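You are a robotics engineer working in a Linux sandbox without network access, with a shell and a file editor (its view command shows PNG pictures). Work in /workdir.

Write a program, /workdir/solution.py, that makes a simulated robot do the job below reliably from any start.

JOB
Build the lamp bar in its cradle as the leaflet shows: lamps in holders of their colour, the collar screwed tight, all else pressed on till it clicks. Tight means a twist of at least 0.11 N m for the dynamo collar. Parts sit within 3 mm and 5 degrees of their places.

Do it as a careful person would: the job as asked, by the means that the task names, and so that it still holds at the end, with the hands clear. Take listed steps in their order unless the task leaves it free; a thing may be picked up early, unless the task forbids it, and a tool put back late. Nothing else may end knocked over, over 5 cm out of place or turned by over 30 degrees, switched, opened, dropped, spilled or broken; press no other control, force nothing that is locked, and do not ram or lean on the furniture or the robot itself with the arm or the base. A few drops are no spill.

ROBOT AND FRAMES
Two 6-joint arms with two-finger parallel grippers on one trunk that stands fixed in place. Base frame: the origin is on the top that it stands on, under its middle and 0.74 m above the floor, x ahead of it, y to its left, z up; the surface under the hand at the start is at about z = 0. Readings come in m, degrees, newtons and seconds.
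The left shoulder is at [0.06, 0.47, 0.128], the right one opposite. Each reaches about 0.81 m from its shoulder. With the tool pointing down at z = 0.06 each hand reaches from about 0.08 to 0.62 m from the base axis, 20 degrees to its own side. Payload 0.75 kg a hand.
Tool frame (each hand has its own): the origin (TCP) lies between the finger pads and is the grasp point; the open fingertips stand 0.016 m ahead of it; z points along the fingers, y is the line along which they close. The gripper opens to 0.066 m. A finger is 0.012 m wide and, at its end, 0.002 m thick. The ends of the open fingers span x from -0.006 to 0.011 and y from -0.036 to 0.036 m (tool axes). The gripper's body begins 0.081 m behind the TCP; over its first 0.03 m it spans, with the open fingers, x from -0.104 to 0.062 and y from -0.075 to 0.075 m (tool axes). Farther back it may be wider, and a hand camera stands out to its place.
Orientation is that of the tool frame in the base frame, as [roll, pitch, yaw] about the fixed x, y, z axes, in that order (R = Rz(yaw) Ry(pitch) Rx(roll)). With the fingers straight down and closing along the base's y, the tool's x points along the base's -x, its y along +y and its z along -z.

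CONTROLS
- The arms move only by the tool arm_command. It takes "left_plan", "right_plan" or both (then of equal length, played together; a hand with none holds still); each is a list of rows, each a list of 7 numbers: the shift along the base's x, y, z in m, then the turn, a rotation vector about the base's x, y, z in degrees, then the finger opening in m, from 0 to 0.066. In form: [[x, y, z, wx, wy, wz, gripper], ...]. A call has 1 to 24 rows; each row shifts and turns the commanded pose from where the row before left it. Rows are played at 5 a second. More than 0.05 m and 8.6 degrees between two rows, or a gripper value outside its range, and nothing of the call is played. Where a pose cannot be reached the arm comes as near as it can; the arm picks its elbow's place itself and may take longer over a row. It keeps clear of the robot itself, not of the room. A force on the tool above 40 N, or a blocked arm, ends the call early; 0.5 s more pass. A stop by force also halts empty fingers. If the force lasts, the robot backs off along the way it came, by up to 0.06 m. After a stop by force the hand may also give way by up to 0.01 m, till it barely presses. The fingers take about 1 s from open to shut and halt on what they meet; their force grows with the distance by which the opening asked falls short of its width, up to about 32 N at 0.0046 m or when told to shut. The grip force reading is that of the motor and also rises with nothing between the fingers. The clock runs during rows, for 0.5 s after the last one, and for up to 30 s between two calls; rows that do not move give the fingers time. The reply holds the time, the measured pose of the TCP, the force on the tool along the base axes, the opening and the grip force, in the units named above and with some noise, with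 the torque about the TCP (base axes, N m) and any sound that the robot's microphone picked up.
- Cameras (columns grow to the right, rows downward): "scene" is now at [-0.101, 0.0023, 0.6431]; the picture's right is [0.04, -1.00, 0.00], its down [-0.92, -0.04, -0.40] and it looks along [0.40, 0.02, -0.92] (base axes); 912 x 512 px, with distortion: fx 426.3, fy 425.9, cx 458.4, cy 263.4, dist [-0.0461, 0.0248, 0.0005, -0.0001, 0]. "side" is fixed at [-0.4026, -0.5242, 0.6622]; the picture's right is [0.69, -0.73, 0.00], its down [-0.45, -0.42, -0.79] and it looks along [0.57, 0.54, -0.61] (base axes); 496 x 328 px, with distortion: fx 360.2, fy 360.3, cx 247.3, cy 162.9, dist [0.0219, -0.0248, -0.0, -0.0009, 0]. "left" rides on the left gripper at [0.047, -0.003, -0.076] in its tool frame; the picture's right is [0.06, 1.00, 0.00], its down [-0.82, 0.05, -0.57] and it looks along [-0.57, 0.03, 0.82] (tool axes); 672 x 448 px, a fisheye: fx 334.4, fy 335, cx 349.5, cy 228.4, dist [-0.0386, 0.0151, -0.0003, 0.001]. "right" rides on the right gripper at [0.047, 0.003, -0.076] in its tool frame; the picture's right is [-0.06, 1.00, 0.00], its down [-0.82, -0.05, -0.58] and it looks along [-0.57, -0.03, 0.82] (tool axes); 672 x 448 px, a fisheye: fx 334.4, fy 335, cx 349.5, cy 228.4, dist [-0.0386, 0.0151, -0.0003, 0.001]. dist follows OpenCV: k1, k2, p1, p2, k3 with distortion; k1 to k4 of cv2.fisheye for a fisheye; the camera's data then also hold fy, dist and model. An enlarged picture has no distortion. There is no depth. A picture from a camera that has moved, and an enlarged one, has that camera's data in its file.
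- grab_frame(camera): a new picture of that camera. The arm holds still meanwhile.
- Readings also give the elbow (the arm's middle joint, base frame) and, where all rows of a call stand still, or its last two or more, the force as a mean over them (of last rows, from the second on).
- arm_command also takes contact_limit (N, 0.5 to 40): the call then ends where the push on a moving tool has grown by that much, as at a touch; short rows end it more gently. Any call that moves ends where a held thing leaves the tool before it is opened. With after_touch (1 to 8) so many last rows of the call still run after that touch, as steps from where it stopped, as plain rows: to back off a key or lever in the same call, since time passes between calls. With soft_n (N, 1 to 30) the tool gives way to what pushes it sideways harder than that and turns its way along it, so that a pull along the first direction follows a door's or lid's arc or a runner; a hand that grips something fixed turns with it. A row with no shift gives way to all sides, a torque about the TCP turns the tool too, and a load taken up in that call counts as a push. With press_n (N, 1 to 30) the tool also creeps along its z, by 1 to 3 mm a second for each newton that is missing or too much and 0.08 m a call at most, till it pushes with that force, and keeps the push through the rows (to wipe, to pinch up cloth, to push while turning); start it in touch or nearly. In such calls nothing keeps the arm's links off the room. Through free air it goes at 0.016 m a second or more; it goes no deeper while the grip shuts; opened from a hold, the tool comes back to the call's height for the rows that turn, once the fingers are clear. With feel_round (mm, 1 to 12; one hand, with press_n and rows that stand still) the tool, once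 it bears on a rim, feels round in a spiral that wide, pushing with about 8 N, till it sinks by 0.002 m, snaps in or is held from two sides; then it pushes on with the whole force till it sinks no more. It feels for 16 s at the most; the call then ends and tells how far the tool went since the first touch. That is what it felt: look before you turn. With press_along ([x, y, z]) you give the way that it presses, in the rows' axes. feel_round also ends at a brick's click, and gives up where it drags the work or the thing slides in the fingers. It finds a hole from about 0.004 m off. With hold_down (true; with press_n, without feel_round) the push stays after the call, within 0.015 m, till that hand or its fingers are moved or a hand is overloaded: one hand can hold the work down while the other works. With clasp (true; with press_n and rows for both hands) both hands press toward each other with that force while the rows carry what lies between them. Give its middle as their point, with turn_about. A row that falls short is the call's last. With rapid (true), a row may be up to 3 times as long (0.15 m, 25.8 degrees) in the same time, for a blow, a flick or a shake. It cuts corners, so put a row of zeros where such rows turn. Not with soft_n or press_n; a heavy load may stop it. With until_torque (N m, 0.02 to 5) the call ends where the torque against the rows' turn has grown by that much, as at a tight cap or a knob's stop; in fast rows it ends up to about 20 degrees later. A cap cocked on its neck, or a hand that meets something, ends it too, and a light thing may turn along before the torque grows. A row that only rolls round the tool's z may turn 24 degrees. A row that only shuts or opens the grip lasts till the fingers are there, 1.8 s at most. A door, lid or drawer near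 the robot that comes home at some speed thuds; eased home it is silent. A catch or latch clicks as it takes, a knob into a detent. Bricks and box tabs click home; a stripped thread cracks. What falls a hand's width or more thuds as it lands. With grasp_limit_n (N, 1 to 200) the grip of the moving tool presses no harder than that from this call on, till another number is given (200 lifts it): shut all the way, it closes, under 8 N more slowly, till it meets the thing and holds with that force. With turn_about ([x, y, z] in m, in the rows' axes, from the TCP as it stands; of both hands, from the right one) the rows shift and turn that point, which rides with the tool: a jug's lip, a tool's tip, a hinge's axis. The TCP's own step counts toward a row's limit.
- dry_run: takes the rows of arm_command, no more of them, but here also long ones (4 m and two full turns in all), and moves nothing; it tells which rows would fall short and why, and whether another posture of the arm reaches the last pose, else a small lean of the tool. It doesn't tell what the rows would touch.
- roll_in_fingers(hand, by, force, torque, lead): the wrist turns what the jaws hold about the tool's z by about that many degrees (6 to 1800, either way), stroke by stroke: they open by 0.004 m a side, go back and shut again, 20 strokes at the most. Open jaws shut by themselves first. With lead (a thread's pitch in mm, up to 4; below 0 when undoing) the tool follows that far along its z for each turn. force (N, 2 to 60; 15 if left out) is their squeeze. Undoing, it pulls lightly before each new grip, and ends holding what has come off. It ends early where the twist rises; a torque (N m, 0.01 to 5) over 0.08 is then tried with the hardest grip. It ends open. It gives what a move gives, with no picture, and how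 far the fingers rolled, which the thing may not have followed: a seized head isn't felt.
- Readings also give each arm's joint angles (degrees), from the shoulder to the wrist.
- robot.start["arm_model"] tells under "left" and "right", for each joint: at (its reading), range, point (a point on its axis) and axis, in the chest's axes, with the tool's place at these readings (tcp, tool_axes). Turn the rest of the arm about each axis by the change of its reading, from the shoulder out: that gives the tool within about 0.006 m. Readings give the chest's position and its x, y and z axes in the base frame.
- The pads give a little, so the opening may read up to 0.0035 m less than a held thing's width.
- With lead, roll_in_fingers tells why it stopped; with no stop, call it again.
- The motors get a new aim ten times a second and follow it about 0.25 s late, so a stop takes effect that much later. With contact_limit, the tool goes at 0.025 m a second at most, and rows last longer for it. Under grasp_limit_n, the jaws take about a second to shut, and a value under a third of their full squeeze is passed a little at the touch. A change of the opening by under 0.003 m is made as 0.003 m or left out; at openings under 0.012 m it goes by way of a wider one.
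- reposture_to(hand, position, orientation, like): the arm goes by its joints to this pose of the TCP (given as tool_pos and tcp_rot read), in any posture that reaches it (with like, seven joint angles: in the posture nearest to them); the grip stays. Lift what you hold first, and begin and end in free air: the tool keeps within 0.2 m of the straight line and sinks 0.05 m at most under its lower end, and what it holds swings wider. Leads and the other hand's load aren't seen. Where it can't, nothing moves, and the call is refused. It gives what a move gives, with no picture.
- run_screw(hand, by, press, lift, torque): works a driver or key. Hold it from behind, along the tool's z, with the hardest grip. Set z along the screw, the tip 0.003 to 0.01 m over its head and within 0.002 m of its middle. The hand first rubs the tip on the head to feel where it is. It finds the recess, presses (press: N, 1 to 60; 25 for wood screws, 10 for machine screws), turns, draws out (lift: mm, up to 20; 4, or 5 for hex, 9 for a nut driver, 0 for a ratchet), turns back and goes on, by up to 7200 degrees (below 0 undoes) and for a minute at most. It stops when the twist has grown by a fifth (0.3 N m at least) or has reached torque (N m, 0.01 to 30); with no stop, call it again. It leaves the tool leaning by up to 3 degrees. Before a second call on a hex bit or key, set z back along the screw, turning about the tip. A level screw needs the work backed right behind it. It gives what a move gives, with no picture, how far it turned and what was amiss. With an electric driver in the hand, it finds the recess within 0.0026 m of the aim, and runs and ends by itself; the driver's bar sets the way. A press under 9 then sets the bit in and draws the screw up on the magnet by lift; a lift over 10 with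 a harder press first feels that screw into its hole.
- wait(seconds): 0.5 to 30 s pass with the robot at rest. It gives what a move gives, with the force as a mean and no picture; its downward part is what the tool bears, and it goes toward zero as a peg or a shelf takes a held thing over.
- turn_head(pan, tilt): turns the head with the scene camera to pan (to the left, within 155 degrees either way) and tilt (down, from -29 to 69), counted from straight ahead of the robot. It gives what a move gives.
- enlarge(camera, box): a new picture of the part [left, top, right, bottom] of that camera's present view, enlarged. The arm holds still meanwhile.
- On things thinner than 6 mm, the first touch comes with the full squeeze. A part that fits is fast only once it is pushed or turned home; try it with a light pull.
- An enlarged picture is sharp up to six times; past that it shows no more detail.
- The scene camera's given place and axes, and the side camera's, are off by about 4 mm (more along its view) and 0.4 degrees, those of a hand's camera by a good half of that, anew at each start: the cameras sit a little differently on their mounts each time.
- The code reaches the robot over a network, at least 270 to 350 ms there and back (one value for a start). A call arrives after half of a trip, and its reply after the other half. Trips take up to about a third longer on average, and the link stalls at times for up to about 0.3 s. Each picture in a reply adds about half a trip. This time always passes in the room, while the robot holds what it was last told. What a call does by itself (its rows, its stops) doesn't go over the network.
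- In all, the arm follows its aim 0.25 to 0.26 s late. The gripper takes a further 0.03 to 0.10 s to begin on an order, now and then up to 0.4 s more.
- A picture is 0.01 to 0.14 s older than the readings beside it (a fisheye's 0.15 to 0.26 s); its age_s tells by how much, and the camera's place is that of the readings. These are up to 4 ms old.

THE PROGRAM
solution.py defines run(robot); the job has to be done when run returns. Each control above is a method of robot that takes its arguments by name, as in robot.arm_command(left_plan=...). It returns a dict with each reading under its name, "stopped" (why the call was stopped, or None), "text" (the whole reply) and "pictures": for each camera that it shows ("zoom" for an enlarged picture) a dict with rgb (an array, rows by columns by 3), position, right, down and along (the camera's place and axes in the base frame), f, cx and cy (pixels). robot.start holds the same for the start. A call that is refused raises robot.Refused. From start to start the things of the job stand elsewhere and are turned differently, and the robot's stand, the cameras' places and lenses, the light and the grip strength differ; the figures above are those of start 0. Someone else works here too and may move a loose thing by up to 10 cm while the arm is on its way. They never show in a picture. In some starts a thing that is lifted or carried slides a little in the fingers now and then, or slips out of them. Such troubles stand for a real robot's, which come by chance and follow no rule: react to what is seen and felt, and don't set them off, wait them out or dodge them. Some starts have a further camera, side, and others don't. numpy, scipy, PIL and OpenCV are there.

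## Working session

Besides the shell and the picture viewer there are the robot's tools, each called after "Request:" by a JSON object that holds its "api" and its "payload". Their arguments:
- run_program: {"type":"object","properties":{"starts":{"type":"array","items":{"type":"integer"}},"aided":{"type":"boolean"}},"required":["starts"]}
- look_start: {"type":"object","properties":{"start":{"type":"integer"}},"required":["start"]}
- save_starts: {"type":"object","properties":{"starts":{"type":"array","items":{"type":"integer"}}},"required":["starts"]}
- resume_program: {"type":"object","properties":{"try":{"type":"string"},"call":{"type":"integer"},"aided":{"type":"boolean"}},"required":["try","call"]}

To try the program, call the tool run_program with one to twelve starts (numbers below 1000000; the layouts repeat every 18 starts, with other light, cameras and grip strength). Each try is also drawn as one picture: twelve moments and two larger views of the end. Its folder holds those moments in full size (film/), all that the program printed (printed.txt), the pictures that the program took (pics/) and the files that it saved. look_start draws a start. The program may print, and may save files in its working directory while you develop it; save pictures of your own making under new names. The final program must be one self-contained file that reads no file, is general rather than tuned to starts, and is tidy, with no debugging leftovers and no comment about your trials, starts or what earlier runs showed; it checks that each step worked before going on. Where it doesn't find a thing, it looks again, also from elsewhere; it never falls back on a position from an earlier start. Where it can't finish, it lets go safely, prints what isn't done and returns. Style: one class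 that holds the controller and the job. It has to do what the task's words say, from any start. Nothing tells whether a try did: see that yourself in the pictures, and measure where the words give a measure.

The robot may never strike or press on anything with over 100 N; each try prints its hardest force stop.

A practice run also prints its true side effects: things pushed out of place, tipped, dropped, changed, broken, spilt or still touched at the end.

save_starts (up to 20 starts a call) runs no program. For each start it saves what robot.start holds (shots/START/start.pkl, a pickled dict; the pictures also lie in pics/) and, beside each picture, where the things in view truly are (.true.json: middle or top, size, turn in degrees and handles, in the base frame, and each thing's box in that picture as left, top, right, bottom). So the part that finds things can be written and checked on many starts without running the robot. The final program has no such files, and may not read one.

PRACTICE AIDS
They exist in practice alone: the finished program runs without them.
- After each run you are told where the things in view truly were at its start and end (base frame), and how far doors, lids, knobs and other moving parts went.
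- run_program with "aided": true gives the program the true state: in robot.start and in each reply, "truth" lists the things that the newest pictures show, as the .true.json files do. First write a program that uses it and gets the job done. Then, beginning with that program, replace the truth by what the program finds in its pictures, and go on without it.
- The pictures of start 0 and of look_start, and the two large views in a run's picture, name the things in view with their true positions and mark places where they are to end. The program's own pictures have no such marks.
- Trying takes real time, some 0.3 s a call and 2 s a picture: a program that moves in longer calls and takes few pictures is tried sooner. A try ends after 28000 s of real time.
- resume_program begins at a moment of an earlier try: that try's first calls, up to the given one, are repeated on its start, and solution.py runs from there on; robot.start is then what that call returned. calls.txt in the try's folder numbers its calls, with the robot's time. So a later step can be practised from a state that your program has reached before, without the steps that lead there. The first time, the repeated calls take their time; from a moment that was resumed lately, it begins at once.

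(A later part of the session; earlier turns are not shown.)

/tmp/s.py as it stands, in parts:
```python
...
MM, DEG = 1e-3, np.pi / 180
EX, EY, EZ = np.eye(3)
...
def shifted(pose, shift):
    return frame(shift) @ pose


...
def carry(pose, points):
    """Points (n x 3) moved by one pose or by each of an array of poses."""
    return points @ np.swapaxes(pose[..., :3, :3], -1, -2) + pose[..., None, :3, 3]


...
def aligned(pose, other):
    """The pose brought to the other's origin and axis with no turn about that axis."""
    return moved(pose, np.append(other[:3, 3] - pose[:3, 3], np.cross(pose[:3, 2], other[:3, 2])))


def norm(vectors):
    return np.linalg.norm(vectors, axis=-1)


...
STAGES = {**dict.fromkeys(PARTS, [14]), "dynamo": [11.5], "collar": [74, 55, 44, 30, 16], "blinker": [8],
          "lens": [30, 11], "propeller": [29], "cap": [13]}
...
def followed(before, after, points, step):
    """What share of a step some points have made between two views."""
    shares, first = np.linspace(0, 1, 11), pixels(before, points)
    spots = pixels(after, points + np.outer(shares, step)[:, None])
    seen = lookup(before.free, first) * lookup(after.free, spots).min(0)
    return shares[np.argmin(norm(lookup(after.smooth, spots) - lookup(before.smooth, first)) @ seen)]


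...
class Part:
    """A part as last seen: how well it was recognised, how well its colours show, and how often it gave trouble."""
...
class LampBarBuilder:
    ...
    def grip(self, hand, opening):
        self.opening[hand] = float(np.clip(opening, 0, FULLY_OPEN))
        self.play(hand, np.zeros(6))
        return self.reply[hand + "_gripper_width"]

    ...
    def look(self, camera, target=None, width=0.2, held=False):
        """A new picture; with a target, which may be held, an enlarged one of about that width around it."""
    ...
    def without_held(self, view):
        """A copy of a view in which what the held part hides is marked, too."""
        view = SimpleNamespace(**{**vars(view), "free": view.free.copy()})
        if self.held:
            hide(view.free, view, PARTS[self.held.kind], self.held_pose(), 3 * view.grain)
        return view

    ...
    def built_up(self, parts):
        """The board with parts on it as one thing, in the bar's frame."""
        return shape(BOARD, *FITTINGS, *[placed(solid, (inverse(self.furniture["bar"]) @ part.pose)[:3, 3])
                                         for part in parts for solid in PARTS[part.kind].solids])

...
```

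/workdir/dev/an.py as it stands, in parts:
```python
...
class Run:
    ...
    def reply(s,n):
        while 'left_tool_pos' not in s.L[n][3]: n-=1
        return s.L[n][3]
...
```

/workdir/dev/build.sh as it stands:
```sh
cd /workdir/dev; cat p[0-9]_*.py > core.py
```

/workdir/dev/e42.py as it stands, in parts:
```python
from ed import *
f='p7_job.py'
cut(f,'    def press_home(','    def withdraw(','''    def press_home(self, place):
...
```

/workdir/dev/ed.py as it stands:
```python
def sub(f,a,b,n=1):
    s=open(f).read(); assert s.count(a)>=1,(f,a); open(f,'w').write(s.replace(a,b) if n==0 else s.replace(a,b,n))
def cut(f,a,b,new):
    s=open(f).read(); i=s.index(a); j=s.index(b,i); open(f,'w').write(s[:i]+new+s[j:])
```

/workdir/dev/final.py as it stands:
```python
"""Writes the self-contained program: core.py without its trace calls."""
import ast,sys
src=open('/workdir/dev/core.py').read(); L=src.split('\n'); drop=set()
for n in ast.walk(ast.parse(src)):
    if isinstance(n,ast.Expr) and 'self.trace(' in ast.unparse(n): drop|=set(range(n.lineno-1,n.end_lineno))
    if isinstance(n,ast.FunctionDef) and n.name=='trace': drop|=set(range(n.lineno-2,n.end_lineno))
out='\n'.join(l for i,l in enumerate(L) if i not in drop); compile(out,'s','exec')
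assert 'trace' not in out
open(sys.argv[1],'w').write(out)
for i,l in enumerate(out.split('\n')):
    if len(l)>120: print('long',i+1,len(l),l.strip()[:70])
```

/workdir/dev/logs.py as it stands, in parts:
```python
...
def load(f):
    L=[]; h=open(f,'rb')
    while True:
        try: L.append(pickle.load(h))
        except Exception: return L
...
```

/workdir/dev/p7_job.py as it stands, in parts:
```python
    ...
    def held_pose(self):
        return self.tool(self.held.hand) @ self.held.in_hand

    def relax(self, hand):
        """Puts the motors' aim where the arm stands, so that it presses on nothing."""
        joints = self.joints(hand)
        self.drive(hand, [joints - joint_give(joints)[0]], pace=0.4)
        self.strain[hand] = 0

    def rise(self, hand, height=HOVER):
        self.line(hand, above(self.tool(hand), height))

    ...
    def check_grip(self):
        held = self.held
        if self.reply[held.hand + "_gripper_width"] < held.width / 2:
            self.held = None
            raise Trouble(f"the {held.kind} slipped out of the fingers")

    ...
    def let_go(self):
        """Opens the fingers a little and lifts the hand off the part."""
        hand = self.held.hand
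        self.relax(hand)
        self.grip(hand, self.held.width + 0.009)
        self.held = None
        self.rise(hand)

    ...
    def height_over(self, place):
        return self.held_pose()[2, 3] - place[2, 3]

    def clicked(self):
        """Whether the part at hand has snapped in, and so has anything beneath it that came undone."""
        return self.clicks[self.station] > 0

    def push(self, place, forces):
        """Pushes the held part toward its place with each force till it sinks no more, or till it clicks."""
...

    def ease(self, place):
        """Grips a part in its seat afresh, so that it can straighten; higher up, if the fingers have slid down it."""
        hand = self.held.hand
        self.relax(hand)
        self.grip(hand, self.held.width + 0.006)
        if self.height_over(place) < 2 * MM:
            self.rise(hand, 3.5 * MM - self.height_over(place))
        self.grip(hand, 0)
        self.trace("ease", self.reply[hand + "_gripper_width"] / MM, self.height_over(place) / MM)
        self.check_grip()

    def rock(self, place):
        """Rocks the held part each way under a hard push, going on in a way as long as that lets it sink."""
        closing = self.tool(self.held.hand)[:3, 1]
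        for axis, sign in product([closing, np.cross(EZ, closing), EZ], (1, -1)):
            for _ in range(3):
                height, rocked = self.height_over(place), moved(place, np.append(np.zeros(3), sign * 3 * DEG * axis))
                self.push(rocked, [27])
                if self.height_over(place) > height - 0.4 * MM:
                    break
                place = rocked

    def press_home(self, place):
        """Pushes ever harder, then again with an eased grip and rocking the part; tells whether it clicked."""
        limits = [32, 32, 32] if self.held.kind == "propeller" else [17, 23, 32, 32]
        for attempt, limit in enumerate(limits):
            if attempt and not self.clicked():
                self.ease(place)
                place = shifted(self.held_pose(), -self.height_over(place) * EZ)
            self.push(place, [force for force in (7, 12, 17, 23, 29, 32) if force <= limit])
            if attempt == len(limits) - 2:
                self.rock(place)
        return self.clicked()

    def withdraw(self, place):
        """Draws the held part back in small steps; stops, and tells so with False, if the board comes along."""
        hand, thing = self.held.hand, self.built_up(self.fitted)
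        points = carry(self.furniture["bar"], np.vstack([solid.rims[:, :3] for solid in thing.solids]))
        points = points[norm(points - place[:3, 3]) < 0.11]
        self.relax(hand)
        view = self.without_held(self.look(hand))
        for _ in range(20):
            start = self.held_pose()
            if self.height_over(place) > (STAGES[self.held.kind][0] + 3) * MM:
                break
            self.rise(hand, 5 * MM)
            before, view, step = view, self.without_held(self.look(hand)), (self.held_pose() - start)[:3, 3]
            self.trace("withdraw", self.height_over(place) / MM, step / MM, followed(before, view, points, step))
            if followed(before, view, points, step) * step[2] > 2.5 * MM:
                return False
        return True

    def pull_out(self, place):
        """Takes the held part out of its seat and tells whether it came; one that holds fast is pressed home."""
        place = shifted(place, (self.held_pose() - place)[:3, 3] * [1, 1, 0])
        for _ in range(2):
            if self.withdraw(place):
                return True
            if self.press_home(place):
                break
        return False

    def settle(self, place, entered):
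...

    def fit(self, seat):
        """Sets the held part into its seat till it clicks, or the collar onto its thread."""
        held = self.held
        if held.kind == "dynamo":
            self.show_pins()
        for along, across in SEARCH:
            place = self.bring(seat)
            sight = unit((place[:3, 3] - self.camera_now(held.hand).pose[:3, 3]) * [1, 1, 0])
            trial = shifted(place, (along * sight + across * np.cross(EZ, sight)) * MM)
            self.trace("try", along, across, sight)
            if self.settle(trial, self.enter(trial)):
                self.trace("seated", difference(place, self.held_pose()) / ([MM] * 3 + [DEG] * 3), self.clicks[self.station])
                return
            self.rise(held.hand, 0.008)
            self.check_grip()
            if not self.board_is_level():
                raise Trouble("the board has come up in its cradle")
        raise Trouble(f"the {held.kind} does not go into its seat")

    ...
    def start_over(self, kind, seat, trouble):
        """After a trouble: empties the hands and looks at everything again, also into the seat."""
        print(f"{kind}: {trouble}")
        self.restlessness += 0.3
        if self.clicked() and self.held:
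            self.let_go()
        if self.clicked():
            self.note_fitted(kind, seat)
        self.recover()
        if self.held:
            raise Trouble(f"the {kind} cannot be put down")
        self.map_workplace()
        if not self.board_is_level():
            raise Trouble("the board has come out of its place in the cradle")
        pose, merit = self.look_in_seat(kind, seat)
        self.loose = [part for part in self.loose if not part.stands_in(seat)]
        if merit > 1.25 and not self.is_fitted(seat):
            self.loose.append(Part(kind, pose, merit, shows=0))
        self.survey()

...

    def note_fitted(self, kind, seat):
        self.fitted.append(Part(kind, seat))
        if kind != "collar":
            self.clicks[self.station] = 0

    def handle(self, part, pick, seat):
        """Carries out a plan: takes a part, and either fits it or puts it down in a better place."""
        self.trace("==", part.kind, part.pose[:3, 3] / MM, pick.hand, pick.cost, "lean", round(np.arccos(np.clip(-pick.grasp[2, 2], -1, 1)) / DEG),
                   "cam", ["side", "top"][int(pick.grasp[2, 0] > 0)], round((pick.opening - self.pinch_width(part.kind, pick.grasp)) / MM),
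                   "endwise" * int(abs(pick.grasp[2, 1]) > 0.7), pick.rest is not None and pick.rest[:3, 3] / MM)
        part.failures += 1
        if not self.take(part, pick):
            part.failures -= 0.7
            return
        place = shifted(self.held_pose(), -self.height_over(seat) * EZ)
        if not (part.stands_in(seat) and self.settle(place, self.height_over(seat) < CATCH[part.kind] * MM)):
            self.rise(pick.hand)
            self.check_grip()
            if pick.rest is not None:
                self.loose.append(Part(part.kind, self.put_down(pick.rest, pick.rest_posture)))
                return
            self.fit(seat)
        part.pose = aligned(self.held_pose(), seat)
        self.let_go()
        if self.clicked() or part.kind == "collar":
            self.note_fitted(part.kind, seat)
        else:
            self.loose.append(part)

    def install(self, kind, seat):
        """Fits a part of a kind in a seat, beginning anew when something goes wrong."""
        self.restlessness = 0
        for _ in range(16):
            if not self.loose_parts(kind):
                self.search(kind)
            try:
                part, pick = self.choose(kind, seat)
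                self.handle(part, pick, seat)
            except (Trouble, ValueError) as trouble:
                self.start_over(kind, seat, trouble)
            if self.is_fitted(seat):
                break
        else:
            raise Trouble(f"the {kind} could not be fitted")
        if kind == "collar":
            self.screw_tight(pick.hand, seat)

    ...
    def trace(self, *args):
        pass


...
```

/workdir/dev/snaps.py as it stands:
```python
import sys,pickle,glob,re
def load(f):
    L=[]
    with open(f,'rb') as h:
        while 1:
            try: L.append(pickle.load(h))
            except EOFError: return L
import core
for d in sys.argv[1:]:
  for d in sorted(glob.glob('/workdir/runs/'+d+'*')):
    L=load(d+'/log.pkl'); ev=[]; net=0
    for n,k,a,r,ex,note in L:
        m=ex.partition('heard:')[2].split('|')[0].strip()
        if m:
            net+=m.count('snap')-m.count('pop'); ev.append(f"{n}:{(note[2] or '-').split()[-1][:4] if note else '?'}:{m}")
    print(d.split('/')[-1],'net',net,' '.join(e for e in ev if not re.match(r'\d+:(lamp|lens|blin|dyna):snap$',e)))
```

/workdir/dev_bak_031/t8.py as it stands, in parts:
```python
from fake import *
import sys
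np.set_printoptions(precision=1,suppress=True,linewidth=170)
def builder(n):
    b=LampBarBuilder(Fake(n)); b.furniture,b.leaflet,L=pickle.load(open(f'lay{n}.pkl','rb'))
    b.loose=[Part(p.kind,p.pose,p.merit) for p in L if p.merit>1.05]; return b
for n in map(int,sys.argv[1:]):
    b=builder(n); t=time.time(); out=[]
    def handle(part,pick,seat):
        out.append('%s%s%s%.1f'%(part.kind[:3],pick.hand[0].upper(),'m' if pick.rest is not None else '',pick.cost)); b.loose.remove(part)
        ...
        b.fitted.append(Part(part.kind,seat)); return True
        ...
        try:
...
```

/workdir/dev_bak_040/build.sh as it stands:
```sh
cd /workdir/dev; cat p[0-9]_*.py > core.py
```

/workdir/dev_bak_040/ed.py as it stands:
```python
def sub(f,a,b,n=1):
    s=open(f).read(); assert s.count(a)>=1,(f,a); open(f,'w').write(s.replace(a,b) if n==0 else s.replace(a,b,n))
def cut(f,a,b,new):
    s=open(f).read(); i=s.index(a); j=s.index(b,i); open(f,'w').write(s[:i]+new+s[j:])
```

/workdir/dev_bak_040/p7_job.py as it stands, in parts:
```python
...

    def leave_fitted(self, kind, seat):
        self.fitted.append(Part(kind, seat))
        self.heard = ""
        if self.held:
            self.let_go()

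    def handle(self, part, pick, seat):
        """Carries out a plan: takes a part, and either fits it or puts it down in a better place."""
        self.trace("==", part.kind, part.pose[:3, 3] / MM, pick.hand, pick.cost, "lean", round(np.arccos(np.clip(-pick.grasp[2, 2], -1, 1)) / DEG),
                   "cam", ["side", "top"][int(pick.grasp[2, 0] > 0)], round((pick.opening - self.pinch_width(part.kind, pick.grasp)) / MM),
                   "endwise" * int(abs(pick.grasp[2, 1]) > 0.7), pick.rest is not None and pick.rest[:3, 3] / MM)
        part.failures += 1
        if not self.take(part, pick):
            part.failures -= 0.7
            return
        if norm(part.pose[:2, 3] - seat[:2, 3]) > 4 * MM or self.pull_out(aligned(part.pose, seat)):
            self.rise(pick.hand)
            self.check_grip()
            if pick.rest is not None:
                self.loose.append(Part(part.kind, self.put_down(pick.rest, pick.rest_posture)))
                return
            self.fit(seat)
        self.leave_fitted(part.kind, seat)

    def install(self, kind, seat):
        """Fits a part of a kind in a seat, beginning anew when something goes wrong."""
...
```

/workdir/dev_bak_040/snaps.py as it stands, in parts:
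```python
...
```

```bash
cd /workdir/dev; export OMP_NUM_THREADS=1; python - <<'E' | head -120
from an import *
L=load('/workdir/runs/041_start16/log.pkl'); last=None; t=0
for e in L:
    r=e[3]
    if 'right_tool_pos' not in r: continue
    t=r['clock']
    if t>1700: break
    T={x['name']:x for x in r.get('truth',[])}
    s=' '.join(f"{k[-4:]}{np.round(np.array(T[k]['centre'])*1000).astype(int)} t{T[k]['tilt']} y{T[k]['yaw']:.0f}" for k in ('dynamo','dynamo collar','propeller') if k in T)
    if s!=last: print(e[0],round(t),round(r['right_tool_pos'][2]*1000,1),r['right_gripper_width'],s,e[4].partition('heard:')[2][:10])
    last=s
E
grep -n "def followed" -A22 p3_vision.py
```

```text
663 1541 143.7 0.0338 namo[220 -15  65] t2 y-89 llar[220 -15  51] t2 y-139 ller[204 -11  82] t2 y-94 
676 1556 108.0 0.017 namo[220 -13  65] t2 y-89 llar[220 -14  51] t2 y-139 ller[204 -10  82] t2 y-94 
677 1558 102.1 0.0167 namo[220 -13  60] t0 y-89 llar[220 -13  45] t0 y-139 ller[204 -10  76] t0 y-94 
683 1565 101.7 0.0227 namo[220 -14  60] t0 y-89 llar[220 -14  45] t0 y-139 ller[204 -10  76] t0 y-94 
685 1568 107.2 0.0167 namo[219 -14  60] t0 y-89 llar[220 -14  46] t0 y-139 ller[204 -11  77] t0 y-94 
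686 1570 106.9 0.0165 namo[219 -14  60] t0 y-89 llar[219 -14  45] t0 y-139 ller[204 -10  76] t0 y-94 
687 1571 106.7 0.0165 namo[220 -13  60] t0 y-89 llar[220 -13  45] t0 y-139 ller[204 -10  76] t0 y-94 
688 1572 106.2 0.0165 namo[220 -14  60] t0 y-89 llar[220 -14  45] t0 y-139 ller[204 -10  76] t0 y-94 
689 1573 105.7 0.0167 namo[219 -14  60] t0 y-89 llar[219 -14  45] t0 y-139 ller[204 -10  76] t0 y-94 
690 1574 100.8 0.0165 namo[219 -14  60] t0 y-89 llar[219 -14  45] t0 y-139 ller[204 -11  76] t0 y-94 
693 1578 99.8 0.0165 namo[220 -14  60] t0 y-89 llar[220 -14  45] t0 y-139 ller[204 -11  76] t0 y-94 
694 1580 98.5 0.0165 namo[220 -14  60] t0 y-89 llar[220 -14  45] t0 y-139 ller[204 -11  76] t0 y-95 
695 1581 97.8 0.0165 namo[220 -14  60] t0 y-90 llar[220 -14  45] t0 y-139 ller[204 -11  76] t0 y-95 
696 1583 99.7 0.0165 namo[219 -15  60] t0 y-90 llar[219 -15  45] t0 y-139 ller[204 -11  76] t0 y-95 
697 1585 98.4 0.0165 namo[219 -14  60] t0 y-90 llar[219 -15  45] t0 y-139 ller[204 -11  76] t0 y-95 
699 1588 97.3 0.017 namo[219 -14  60] t0 y-90 llar[219 -14  45] t0 y-139 ller[204 -11  76] t0 y-95 
700 1589 97.1 0.023 namo[220 -14  60] t0 y-90 llar[220 -14  45] t0 y-139 ller[204 -10  76] t0 y-95 
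702 1592 109.4 0.0165 namo[218 -13  60] t2 y-90 llar[219 -13  46] t2 y-139 ller[202 -10  77] t2 y-95 
703 1593 108.8 0.0165 namo[219 -14  60] t1 y-90 llar[219 -14  46] t1 y-139 ller[203 -10  76] t1 y-95 
704 1595 108.1 0.0165 namo[219 -13  60] t0 y-90 llar[220 -14  45] t0 y-139 ller[204 -10  76] t0 y-95 
705 1596 108.0 0.0165 namo[219 -13  60] t0 y-90 llar[219 -13  45] t0 y-139 ller[204 -10  76] t0 y-95 
706 1597 105.9 0.0167 namo[219 -14  60] t0 y-90 llar[219 -14  45] t0 y-139 ller[204 -10  76] t0 y-95 
711 1604 100.0 0.017 namo[219 -13  60] t1 y-90 llar[219 -13  46] t1 y-139 ller[203 -10  76] t1 y-95 
713 1606 102.9 0.0165 namo[218 -14  63] t3 y-90 llar[219 -14  48] t2 y-139 ller[202 -10  79] t3 y-95 
715 1607 105.9 0.0165 namo[218 -14  66] t3 y-90 llar[219 -14  51] t3 y-139 ller[202 -10  82] t3 y-95 
717 1609 110.2 0.0165 namo[218 -14  70] t3 y-90 llar[219 -14  55] t3 y-139 ller[202 -10  86] t3 y-95 
719 1611 115.9 0.0165 namo[218 -14  76] t3 y-90 llar[219 -14  61] t3 y-139 ller[202 -10  91] t3 y-95 
721 1614 111.7 0.0165 namo[218 -14  70] t1 y-90 llar[218 -14  56] t1 y-140 ller[203 -10  87] t1 y-95 
722 1615 111.1 0.0165 namo[220 -14  70] t2 y-90 llar[219 -14  55] t2 y-140 ller[205 -11  87] t2 y-95 
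723 1616 111.0 0.0165 namo[220 -14  70] t2 y-90 llar[219 -14  55] t3 y-140 ller[205 -11  87] t2 y-95 
724 1618 110.3 0.0165 namo[221 -14  69] t3 y-90 llar[220 -14  55] t3 y-140 ller[206 -11  87] t3 y-96 
725 1619 112.8 0.0165 namo[220 -14  72] t2 y-90 llar[220 -14  57] t2 y-140 ller[206 -11  89] t2 y-95 
726 1620 113.1 0.0224 namo[223 -15  71] t3 y-90 llar[222 -15  57] t3 y-139 ller[208 -11  89] t3 y-95 
727 1622 113.0 0.0165 namo[221 -14  71] t1 y-90 llar[221 -15  57] t1 y-139 ller[206 -11  88] t1 y-95 
728 1623 107.0 0.0165 namo[221 -15  65] t2 y-90 llar[221 -15  51] t2 y-139 ller[205 -11  82] t2 y-95 
729 1624 106.9 0.0165 namo[221 -15  65] t2 y-90 llar[220 -15  51] t2 y-139 ller[205 -11  82] t2 y-95 
731 1627 106.8 0.0165 namo[221 -15  65] t2 y-90 llar[221 -15  51] t2 y-139 ller[205 -11  82] t2 y-95 
733 1630 106.5 0.0165 namo[220 -15  65] t2 y-90 llar[220 -16  51] t2 y-139 ller[205 -11  82] t2 y-95 
736 1634 107.1 0.0165 namo[220 -15  65] t2 y-90 llar[220 -15  51] t2 y-139 ller[205 -11  82] t2 y-95 
746 1648 102.4 0.0173 namo[220 -15  65] t2 y-90 llar[220 -15  51] t2 y-139 ller[204 -11  82] t2 y-95 
748 1651 101.3 0.0167 namo[220 -15  65] t2 y-90 llar[220 -16  51] t2 y-139 ller[204 -11  82] t2 y-95 
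749 1652 100.8 0.0167 namo[220 -15  65] t2 y-90 llar[220 -16  51] t2 y-139 ller[204 -12  82] t2 y-95 
750 1654 100.3 0.017 namo[220 -15  65] t2 y-88 llar[220 -16  51] t2 y-139 ller[204 -12  82] t2 y-93 
751 1656 100.3 0.017 namo[219 -16  65] t2 y-87 llar[219 -16  51] t2 y-139 ller[204 -13  82] t2 y-92 
752 1658 99.6 0.017 namo[219 -16  65] t2 y-88 llar[219 -16  51] t2 y-139 ller[204 -12  82] t2 y-93 
753 1659 99.1 0.017 namo[219 -16  65] t2 y-89 llar[219 -16  51] t2 y-139 ller[204 -12  82] t2 y-95 
754 1660 98.7 0.017 namo[219 -16  65] t2 y-91 llar[219 -16  51] t2 y-139 ller[204 -12  82] t2 y-96 
755 1662 99.0 0.017 namo[219 -15  65] t2 y-91 llar[219 -16  51] t2 y-139 ller[204 -11  82] t2 y-96 
756 1663 98.8 0.023 namo[220 -15  65] t2 y-91 llar[220 -16  51] t2 y-139 ller[204 -11  82] t2 y-96 
758 1666 111.8 0.0167 namo[219 -15  65] t2 y-91 llar[219 -15  51] t2 y-139 ller[204 -11  82] t2 y-96 
759 1668 111.6 0.0167 namo[220 -14  65] t2 y-91 llar[220 -14  51] t2 y-139 ller[205 -10  82] t2 y-96 
761 1670 111.4 0.0167 namo[220 -14  65] t2 y-91 llar[220 -15  51] t2 y-139 ller[205 -10  82] t2 y-96 
762 1671 110.7 0.0167 namo[220 -14  65] t2 y-91 llar[220 -15  51] t2 y-139 ller[204 -10  82] t2 y-96 
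765 1675 106.9 0.0167 namo[219 -14  65] t2 y-91 llar[220 -14  51] t2 y-139 ller[204 -10  82] t2 y-96 
766 1676 108.9 0.0165 namo[219 -13  67] t3 y-91 llar[219 -14  53] t3 y-139 ller[203  -9  83] t3 y-96 
768 1678 118.9 0.0165 namo[220 -11  77] t4 y-91 llar[221 -12  63] t4 y-139 ller[204  -7  93] t4 y-96 
770 1681 112.2 0.0165 namo[220 -15  71] t1 y-88 llar[220 -15  57] t1 y-136 ller[205 -12  88] t1 y-93 
771 1682 112.2 0.0165 namo[220 -15  71] t1 y-88 llar[220 -15  56] t1 y-136 ller[204 -13  88] t1 y-93 
772 1683 112.1 0.0165 namo[220 -15  71] t1 y-88 llar[220 -15  56] t1 y-136 ller[205 -12  88] t1 y-93 
774 1686 112.3 0.0165 namo[220 -15  71] t1 y-88 llar[220 -15  57] t1 y-136 ller[205 -12  88] t1 y-93 
775 1687 112.5 0.0235 namo[219 -16  71] t0 y-88 llar[219 -16  56] t0 y-136 ller[203 -13  87] t0 y-93 
776 1688 112.6 0.0165 namo[219 -17  71] t0 y-87 llar[219 -17  56] t0 y-135 ller[204 -14  88] t0 y-93 
777 1690 112.7 0.0165 namo[219 -16  71] t0 y-87 llar[219 -16  56] t0 y-136 ller[204 -13  87] t0 y-93 
780 1693 112.6 0.0165 namo[219 -16  71] t0 y-87 llar[219 -16  56] t0 y-136 ller[204 -14  87] t0 y-93 
781 1695 112.8 0.0165 namo[219 -16  71] t0 y-87 llar[219 -16  56] t0 y-136 ller[203 -14  88] t0 y-93 
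782 1696 112.8 0.0235 namo[216 -14  71] t1 y-87 llar[215 -14  56] t1 y-135 ller[200 -11  88] t1 y-92 
783 1698 113.0 0.0165 namo[219 -15  71] t2 y-88 llar[218 -15  57] t2 y-136 ller[204 -12  88] t2 y-93 
784 1699 111.9 0.0165 namo[219 -14  70] t3 y-88 llar[219 -14  56] t3 y-136 ller[204 -11  87] t3 y-93 
280:def followed(before, after, points, step):
281-    """What share of a step some points have made between two views."""
282-    shares, first = np.linspace(0, 1, 11), pixels(before, points)
283-    spots = pixels(after, points + np.outer(shares, step)[:, None])
284-    seen = lookup(before.free, first) * lookup(after.free, spots).min(0)
285-    return shares[np.argmin(norm(lookup(after.smooth, spots) - lookup(before.smooth, first)) @ seen)]
286-
287-
288-def pin_roll(view, pose):
289-    """The dynamo's turn about its axis, from the step between its two pins, and how well they repeat."""
290-    near = np.zeros_like(view.free)
291-    cover(near, view, carry(pose, np.vstack([0.012 * circle(12) + z * EZ for z in (0, -0.01)])), value=1)
292-    brass = cv2.GaussianBlur(view.maps["brass"] * near, (0, 0), 0.3 * view.grain)
293-    spots, rolls = np.argwhere(brass > 0.05)[:, ::-1], np.arange(-90, 90, 0.25) * DEG
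294-    pins = pixels(view, carry(pose @ turned(EZ, rolls), np.array([[0, 6, -4], [0, -6, -4]]) * MM))
295-    shown = lookup(brass, spots)
296-    repeats = lookup(brass, spots + (pins[:, 0] - pins[:, 1])[:, None]) @ shown / (shown @ shown / 2 + 1)
297-    return rolls[repeats.argmax()], repeats.max()
298-
299-
```

```bash
cd /workdir/runs; for d in 036* 037* 038* 039* 040* 041*; do awk -v d=$d '/ == /{k=$3" "$4} /withdraw/{if(!p)printf "\n%s %s:",d,k; p=1; n=split($0,a," "); z=a[n-1]; sub(/\]/,"",z); if(z=="")z=a[n-2]; printf " %s*%s",a[n],z; next}{p=0}' $d/trace.txt; done | grep .
```

```text
039_start11 blinker [: 0.0*6.3 0.1*4.5
039_start11 blinker [: 0.0*5.1 0.0*4.1
039_start11 lens [272.7: 0.0*6.1 0.0*5.6 0.0*6. 0.0*4.5 0.0*4.7 0.0*4.6
039_start11 lens [153.3: 0.0*3.6 0.0*4.4 0.3*4.1 0.0*9.2 0.0*5.5
039_start9 green lamp: 0.1*5.8 0.0*4.
039_start9 cap [: 0.0*4.6 0.0*5.2
040_start12 lens [290.: 0.0*6.1 0.0*4.5 0.0*5.9 0.0*6.4 0.0*5.
040_start12 lens [290.: 0.0*5.2 0.0*5.1 0.0*5.4 0.0*5.6 0.0*5.3 0.0*4.9
040_start12 lens [290.: 0.0*3.4 0.0*4.9 0.0*6.7 0.0*6.3 0.0*6. 0.0*5.1
040_start14 cap [: 0.1*5.4 0.0*4.9
040_start15 yellow lamp: 0.0*6.5
040_start15 green lamp: 0.7*4.2
040_start15 lens [424.6: 0.0*3.4 0.0*4. 0.0*5.3 0.0*6. 0.0*5.5 0.0*6.2
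040_start15 lens [270.6: 0.0*4.4 0.0*4.8 0.0*6.1 0.0*4.3 0.2*4.6 0.0*5.3
040_start17 red lamp: 0.9*3.7
040_start17 lens [404.5: 0.0*3.6 0.0*5.4 0.0*6. 0.0*5.7 0.0*5.5
041_start16 cap [225.6: 0.5*2.9 0.7*3. 0.4*4.3 1.0*5.7
041_start16 cap [225.6: 1.0*9.9
041_start16 cap [225.6: 1.0*5.6
041_start16 cap [225.6: 1.0*9.1awk: fatal: cannot open file `036_start1/trace.txt' for reading: No such file or directory
awk: fatal: cannot open file `037_start1/trace.txt' for reading: No such file or directory
awk: fatal: cannot open file `038_start1/trace.txt' for reading: No such file or directory
```

```bash
cd /workdir/dev; cat > e43.py <<'E'
from ed import *
f='p7_job.py'
cut(f,'    def ease(','    def rock(','''    def ease(self, place):
        """Grips a part in its seat afresh, so that it can straighten; higher up, if the fingers have slid down it."""
        hand = self.held.hand
        self.grip(hand, self.held.width + 0.006)
        if self.height_over(place) < 2 * MM:
            self.rise(hand, 3.5 * MM - self.height_over(place))
        self.grip(hand, 0)
        self.trace("ease", self.reply[hand + "_gripper_width"] / MM, self.height_over(place) / MM)
        self.check_grip()

''')
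cut(f,'    def press_home(','    def fit(','''    def press_home(self, place):
        """Pushes ever harder, then again with an eased grip and rocking the part; tells whether it clicked."""
        limits = [32, 32, 32] if self.held.kind == "propeller" else [17, 23, 32, 32]
        for attempt, limit in enumerate(limits):
            if attempt:
                self.ease(place)
                place = shifted(self.held_pose(), -self.height_over(place) * EZ)
            self.push(place, [force for force in (7, 12, 17, 23, 29, 32) if force <= limit])
            if attempt == len(limits) - 2:
                self.rock(place)
            self.relax(self.held.hand)
            if self.clicked():
                return True
        return False

    def withdraw(self, place):
        """Draws the held part back in small steps; stops, and tells so with False, if the board comes along."""
        hand, thing = self.held.hand, self.built_up(self.fitted)
        points = carry(self.furniture["bar"], np.vstack([solid.rims[:, :3] for solid in thing.solids]))
        points = points[norm(points - place[:3, 3]) < 0.11]
        view, lifted = self.without_held(self.look(hand)), 0
        for _ in range(20):
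            start = self.held_pose()
            if self.height_over(place) > (STAGES[self.held.kind][0] + 3) * MM:
                break
            self.rise(hand, 4.5 * MM)
            before, view, step = view, self.without_held(self.look(hand)), (self.held_pose() - start)[:3, 3]
            lifted += max(followed(before, view, points, step) - 0.1, 0) * step[2]
            self.trace("withdraw", self.height_over(place) / MM, step / MM, lifted / MM)
            if lifted > 2.2 * MM:
                return False
        return True

    def settle(self, place, entered):
        """Presses a part that has entered its seat home, or else takes it out again; tells whether it stays.

        A part that holds fast under the pull is pressed once more and left.
        """
        if entered and (self.held.kind == "collar" or self.press_home(place)):
            return True
        place = shifted(place, (self.held_pose() - place)[:3, 3] * [1, 1, 0])
        for _ in range(2):
            if self.withdraw(place):
                return False
            if self.press_home(place):
                return True
        print(f"{self.held.kind}: it holds fast, but no click was heard")
        return True

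''')
cut(f,'    def note_fitted(','    def handle(','''    def leave_fitted(self, kind, seat):
        self.fitted.append(Part(kind, seat))
        if kind != "collar":
            self.clicks[self.station] = 0
        if self.held:
            self.let_go()

''')
sub(f,'''        if self.clicked() and self.held:
            self.let_go()
        if self.clicked():
            self.note_fitted(kind, seat)
''','''        if self.clicked():
            self.leave_fitted(kind, seat)
''')
cut(f,'        part.pose = aligned(self.held_pose(), seat)','    def install(','''        self.leave_fitted(part.kind, seat)

''')
E
python e43.py; sh build.sh; python final.py /tmp/s.py; sed -n '/def let_go/,/def put_down/p;/def enter/,/def ease/p' p7_job.py
```

```text
    def let_go(self):
        """Opens the fingers a little and lifts the hand off the part."""
        hand = self.held.hand
        self.relax(hand)
        self.grip(hand, self.held.width + 0.009)
        self.held = None
        self.rise(hand)

    def put_down(self, rest, posture):
    def enter(self, place):
        """Lowers the held part, pushing harder only while it sinks; tells whether it has found its way in."""
        held = self.held
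        self.lower(held.hand, place @ inverse(held.in_hand), np.array(STAGES[held.kind]) * MM, held.in_hand[:3, 3])
        for force in 1, 4, 8:
            height = self.height_over(place)
            self.push(place, [force])
            if self.clicked() or self.height_over(place) < CATCH[held.kind] * MM:
                return True
            if self.height_over(place) > height - 0.3 * MM:
                break
        self.relax(held.hand)
        return self.height_over(place) < CATCH[held.kind] * MM

    def ease(self, place):
```

```bash
cd /workdir/dev; python - <<'E'
from ed import *
sub('p7_job.py','''        hand = self.held.hand
        self.relax(hand)
        self.grip(hand, self.held.width + 0.009)''','''        hand = self.held.hand
        if np.any(self.strain[hand]):
            self.relax(hand)
        self.grip(hand, self.held.width + 0.009)''')
E
sh build.sh; cd ../runs; grep -H "^[a-zA-Z]" 03[259]*/trace.txt 040*/trace.txt | grep -v "CHECKP\|is built" | cut -c1-150; grep -H " sight " 039*/trace.txt 040*/trace.txt | awk -F'[][]' '{split($2,a," "); if (a[1]^2+a[2]^2>64) print}' | cut -c1-140
```

```text
032_start0/trace.txt:lens: the arm does not get there
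032_start0/trace.txt:lens: the lens is not where it was
032_start0/trace.txt:cap: the cap is not where it was
032_start0/trace.txt:Stopping: no cap is to be found
032_start0/trace.txt:Not done: cap
032_start3/trace.txt:lens: the lens is not where it was
032_start4/trace.txt:dynamo: no clear way for the arm
032_start4/trace.txt:Traceback (most recent call last):
032_start4/trace.txt:ValueError: cannot convert float NaN to integer
032_start4/trace.txt:propeller: cannot convert float NaN to integer
032_start4/trace.txt:Traceback (most recent call last):
032_start4/trace.txt:ValueError: cannot convert float NaN to integer
032_start4/trace.txt:propeller: cannot convert float NaN to integer
032_start5/trace.txt:Traceback (most recent call last):
032_start5/trace.txt:ValueError: cannot convert float NaN to integer
032_start5/trace.txt:collar: cannot convert float NaN to integer
032_start5/trace.txt:Traceback (most recent call last):
032_start5/trace.txt:ValueError: cannot convert float NaN to integer
032_start5/trace.txt:collar: cannot convert float NaN to integer
032_start5/trace.txt:Traceback (most recent call last):
032_start5/trace.txt:ValueError: cannot convert float NaN to integer
032_start5/trace.txt:collar: cannot convert float NaN to integer
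032_start5/trace.txt:Traceback (most recent call last):
032_start5/trace.txt:ValueError: cannot convert float NaN to integer
032_start5/trace.txt:propeller: cannot convert float NaN to integer
032_start5/trace.txt:Traceback (most recent call last):
032_start5/trace.txt:ValueError: cannot convert float NaN to integer
032_start5/trace.txt:propeller: cannot convert float NaN to integer
035_start1/trace.txt:blinker: the blinker is not where it was
035_start1/trace.txt:red lamp: the board has come up in its cradle
035_start1/trace.txt:Stopping: the board has come out of its place in the cradle
035_start1/trace.txt:Not done: red lamp, lens, lens, lens, lens, lens, lens, propeller, cap
035_start2/trace.txt:lens: the lens is not between the fingers as it should be
035_start2/trace.txt:lens: reposture_to was refused: it found no way there; nothing moved
035_start2/trace.txt:lens: the lens is not between the fingers as it should be
035_start6/trace.txt:yellow lamp: no clear way for the arm
035_start6/trace.txt:Stopping: the yellow lamp cannot be put down
035_start6/trace.txt:Not done: yellow lamp, green lamp, red lamp, lens, lens, lens, lens, lens, lens, propeller, cap
035_start7/trace.txt:red lamp: the board has come up in its cradle
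035_start7/trace.txt:Stopping: the board has come out of its place in the cradle
035_start7/trace.txt:Not done: red lamp, lens, lens, lens, lens, lens, lens, propeller, cap
039_start10/trace.txt:lens: stopped in row 9 (left hand): the arm was blocked (upper arm on something outside); the commanded pose is now the measured
039_start8/trace.txt:red lamp: stopped in row 24 (left hand): the arm was blocked (upper arm on something outside); the commanded pose is now the meas
039_start8/trace.txt:red lamp: stopped in row 4 (left hand): the arm was blocked (upper arm on something outside); the commanded pose is now the measu
039_start8/trace.txt:yellow lamp: stopped in row 2 (left hand): the arm was blocked (upper arm on something outside); the commanded pose is now the me
039_start8/trace.txt:red lamp: the red lamp slipped out of the fingers
039_start8/trace.txt:lens: stopped in row 3 (left hand): the arm was blocked (upper arm on something outside); the commanded pose is now the measured 
039_start8/trace.txt:lens: stopped in row 3 (left hand): the arm was blocked (upper arm on something outside); the commanded pose is now the measured 
039_start8/trace.txt:lens: stopped in row 4 (left hand): the arm was blocked (upper arm on something outside); the commanded pose is now the measured 
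039_start8/trace.txt:lens: no clear way for the arm
040_start12/trace.txt:lens: the lens cannot be fitted as it is held
040_start13/trace.txt:dynamo: the dynamo slipped out of the fingers
040_start13/trace.txt:dynamo: the dynamo slipped out of the fingers
040_start14/trace.txt:dynamo: stopped in row 8 (left hand): the held thing left the tool; the commanded pose is now the measured one
040_start15/trace.txt:green lamp: no clear way for the arm
040_start15/trace.txt:green lamp: no clear way for the arm
040_start16/trace.txt:blinker: the blinker is not where it was
039_start10/trace.txt:  #36 sight left yellow lamp [ 6.5  5.7  0.  -0.1 -0.1 -0.3] 1.67
039_start9/trace.txt:  #51 sight right yellow lamp [-7.4 -3.1  0.1  0.   0.   0.4] 1.71
040_start14/trace.txt:  #100 sight right lens [-13.5  -6.3  -0.    5.2 -14.1   0.1] 1.37
040_start15/trace.txt:  #37 sight left yellow lamp [15.6 -9.1  0.3 -0.1  0.   0.7] 1.66
040_start15/trace.txt:  #74 sight right green lamp [-15.6  -3.7  -0.3 -10.7  28.   -1. ] 1.65
```

```bash
cd /workdir/dev
OMP_NUM_THREADS=1 python -c "
import exp,core
print('ok')"; OMP_NUM_THREADS=1 timeout 500 python t8.py 2>&1 | tail -8 | cut -c1-200
```

```text
ok
```

```bash
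cd /workdir/dev; cat t8.py | head -30; ls *.pkl 2>/dev/null | head -3
```

```text
from fake import *
import sys
np.set_printoptions(precision=1,suppress=True,linewidth=170)
def builder(n):
    F=Fake(n); b=LampBarBuilder(F); b.furniture,b.leaflet,L=pickle.load(open(f'lay{n}.pkl','rb')); b.wide['scene']=make_view(F.wide)
    b.loose=[Part(p.kind,p.pose,p.merit) for p in L if p.merit>1.05]; return b
if __name__=='__main__':
  for n in map(int,sys.argv[1:]):
    b=builder(n); t=time.time(); out=[]
    def handle(part,pick,seat):
        ex=round((pick.opening-b.pinch_width(part.kind,pick.grasp))/MM)
        out.append('%s%s%s%s%s%.1f'%(part.kind[:3],pick.hand[0].upper(),'m' if pick.rest is not None else 'st'[int(pick.grasp[2,0]>0.1)],'E'*int(abs(pick.grasp[2,1])>.7),{16:'',9:"'",5:'"'}[ex],pick.cost)); b.loose.remove(part)
        if pick.rest is not None: b.loose.append(Part(part.kind,pick.rest)); return False
        b.fitted.append(Part(part.kind,seat)); return True
    b.handle=handle; b.clear_the_way(); out.append('|')
    for k,y,z in sum(STEPS,[]):
        try:
            for i in range(4):
                if handle(*b.choose(k,b.seat(y,z)),b.seat(y,z)): break
            else: out.append('LOOP')
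        except Trouble as e: out.append('FAIL '+k); print([p.pose[:3,2:].T*1000 for p in b.loose_parts(k)])
    print(n,'%ds'%(time.time()-t),' '.join(out),flush=True)
bars.pkl
bench.pkl
cal0.pkl
```

```bash
cd /workdir/dev; export OMP_NUM_THREADS=1; (timeout 560 python t8.py 0 1 2 16 2>&1 | cut -c1-220) & (timeout 560 python t8.py 6 7 3 4 2>&1 | cut -c1-220); wait
```

```text
0 70s capRm'3.7 redLm'4.6 | dynRs0.9 colRs0.5 bliRs'2.5 yelLm2.9 yelLs1.4 greLs1.3 redLs2.4 yelLm'4.4 yelRs1.4 greLm3.4 greRs1.4 redRs1.4 lenLs0.8 lenLs0.7 lenLs0.9 lenRs1.2 lenLm3.0 lenRs0.9 lenLm3.1 lenRs0.8 proRt2.1 c
1 70s | dynRt1.6 colRs1.8 bliRm4.0 bliRs2.8 yelLs1.6 greLs1.5 redLs1.5 yelRm3.5 yelRs1.4 greLm2.5 greRs1.4 redLm2.5 redRs1.3 lenLs0.9 lenLs0.8 lenLs0.8 lenRs1.1 lenRm1.6 lenRs0.7 lenLm'2.2 lenRs0.9 proRm3.0 proLs1.9 capR
2 121s | dynRs'2.1 colRs1.6 bliRmE6.0 bliRs2.8 yelLm2.3 yelLs1.3 greLs1.4 redLs1.5 yelLm'3.6 yelRs1.6 greLm2.6 greRs1.4 redLm2.7 redRs1.3 lenLs'1.9 lenLs'1.9 lenLs'2.1 lenLm2.3 lenRs1.1 lenLm1.9 lenRs1.0 lenLm1.9 lenRs0.
16 101s yelLm"4.7 | dynRs0.7 colRs0.4 bliRm3.1 bliRs1.7 yelLs1.5 greLs1.3 redLs1.3 yelLm2.6 yelRs1.5 greRm2.4 greRs1.2 redLmE4.5 redRs1.7 lenLs1.0 lenLs0.8 lenLs0.8 lenLm1.9 lenRs1.0 lenRs'2.8 lenLm'3.0 lenRs0.8 proRs2.0
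6 74s | dynRm1.9 dynRt0.9 colRs0.5 bliRs'2.7 yelLs1.2 greLs1.2 redLs1.5 yelRm3.7 yelRs1.5 greLm3.5 greRs1.4 redLm3.7 redRs1.6 lenLs0.8 lenLs0.8 lenLs0.7 lenLm2.6 lenRs1.0 lenLm2.6 lenRs0.9 lenRm'3.3 lenRs0.9 proRs1.4 cap
7 130s | dynRt1.7 colRs1.8 bliRs3.0 yelRm2.7 yelLs1.5 greLs1.7 redLs1.7 yelLm4.2 yelRs1.4 greRm3.0 greRs1.4 redLm2.8 redRs1.3 lenLs0.9 lenLs0.7 lenLs0.7 lenLm1.9 lenRs0.9 lenLmE3.4 lenRs0.9 lenLmE3.4 lenRs0.7 proRm3.0 pr
3 117s | dynRs0.9 colRs1.4 bliRs3.0 yelLs1.3 greLs1.4 redLs1.4 yelRs1.6 greLm2.6 greRs1.4 redLm2.7 redRs1.5 lenLs0.9 lenLs0.7 lenLs'1.6 lenRm2.0 lenRs0.9 lenLm2.0 lenRs1.0 lenLmE3.5 lenRs0.8 proRt2.8 capRs1.7
4 67s | dynLm3.0 dynLs1.0 colRs0.6 bliRm'4.2 bliRs1.8 yelLm3.1 yelLs1.4 greLs1.2 redLm3.0 redLs1.6 yelLm'4.2 yelRs1.4 greLs3.3 redRm2.8 redRs1.4 lenLs0.9 lenLs0.8 lenLs1.2 lenRs1.0 lenLm2.5 lenRs0.9 lenLm3.6 lenRt1.2 pro
```

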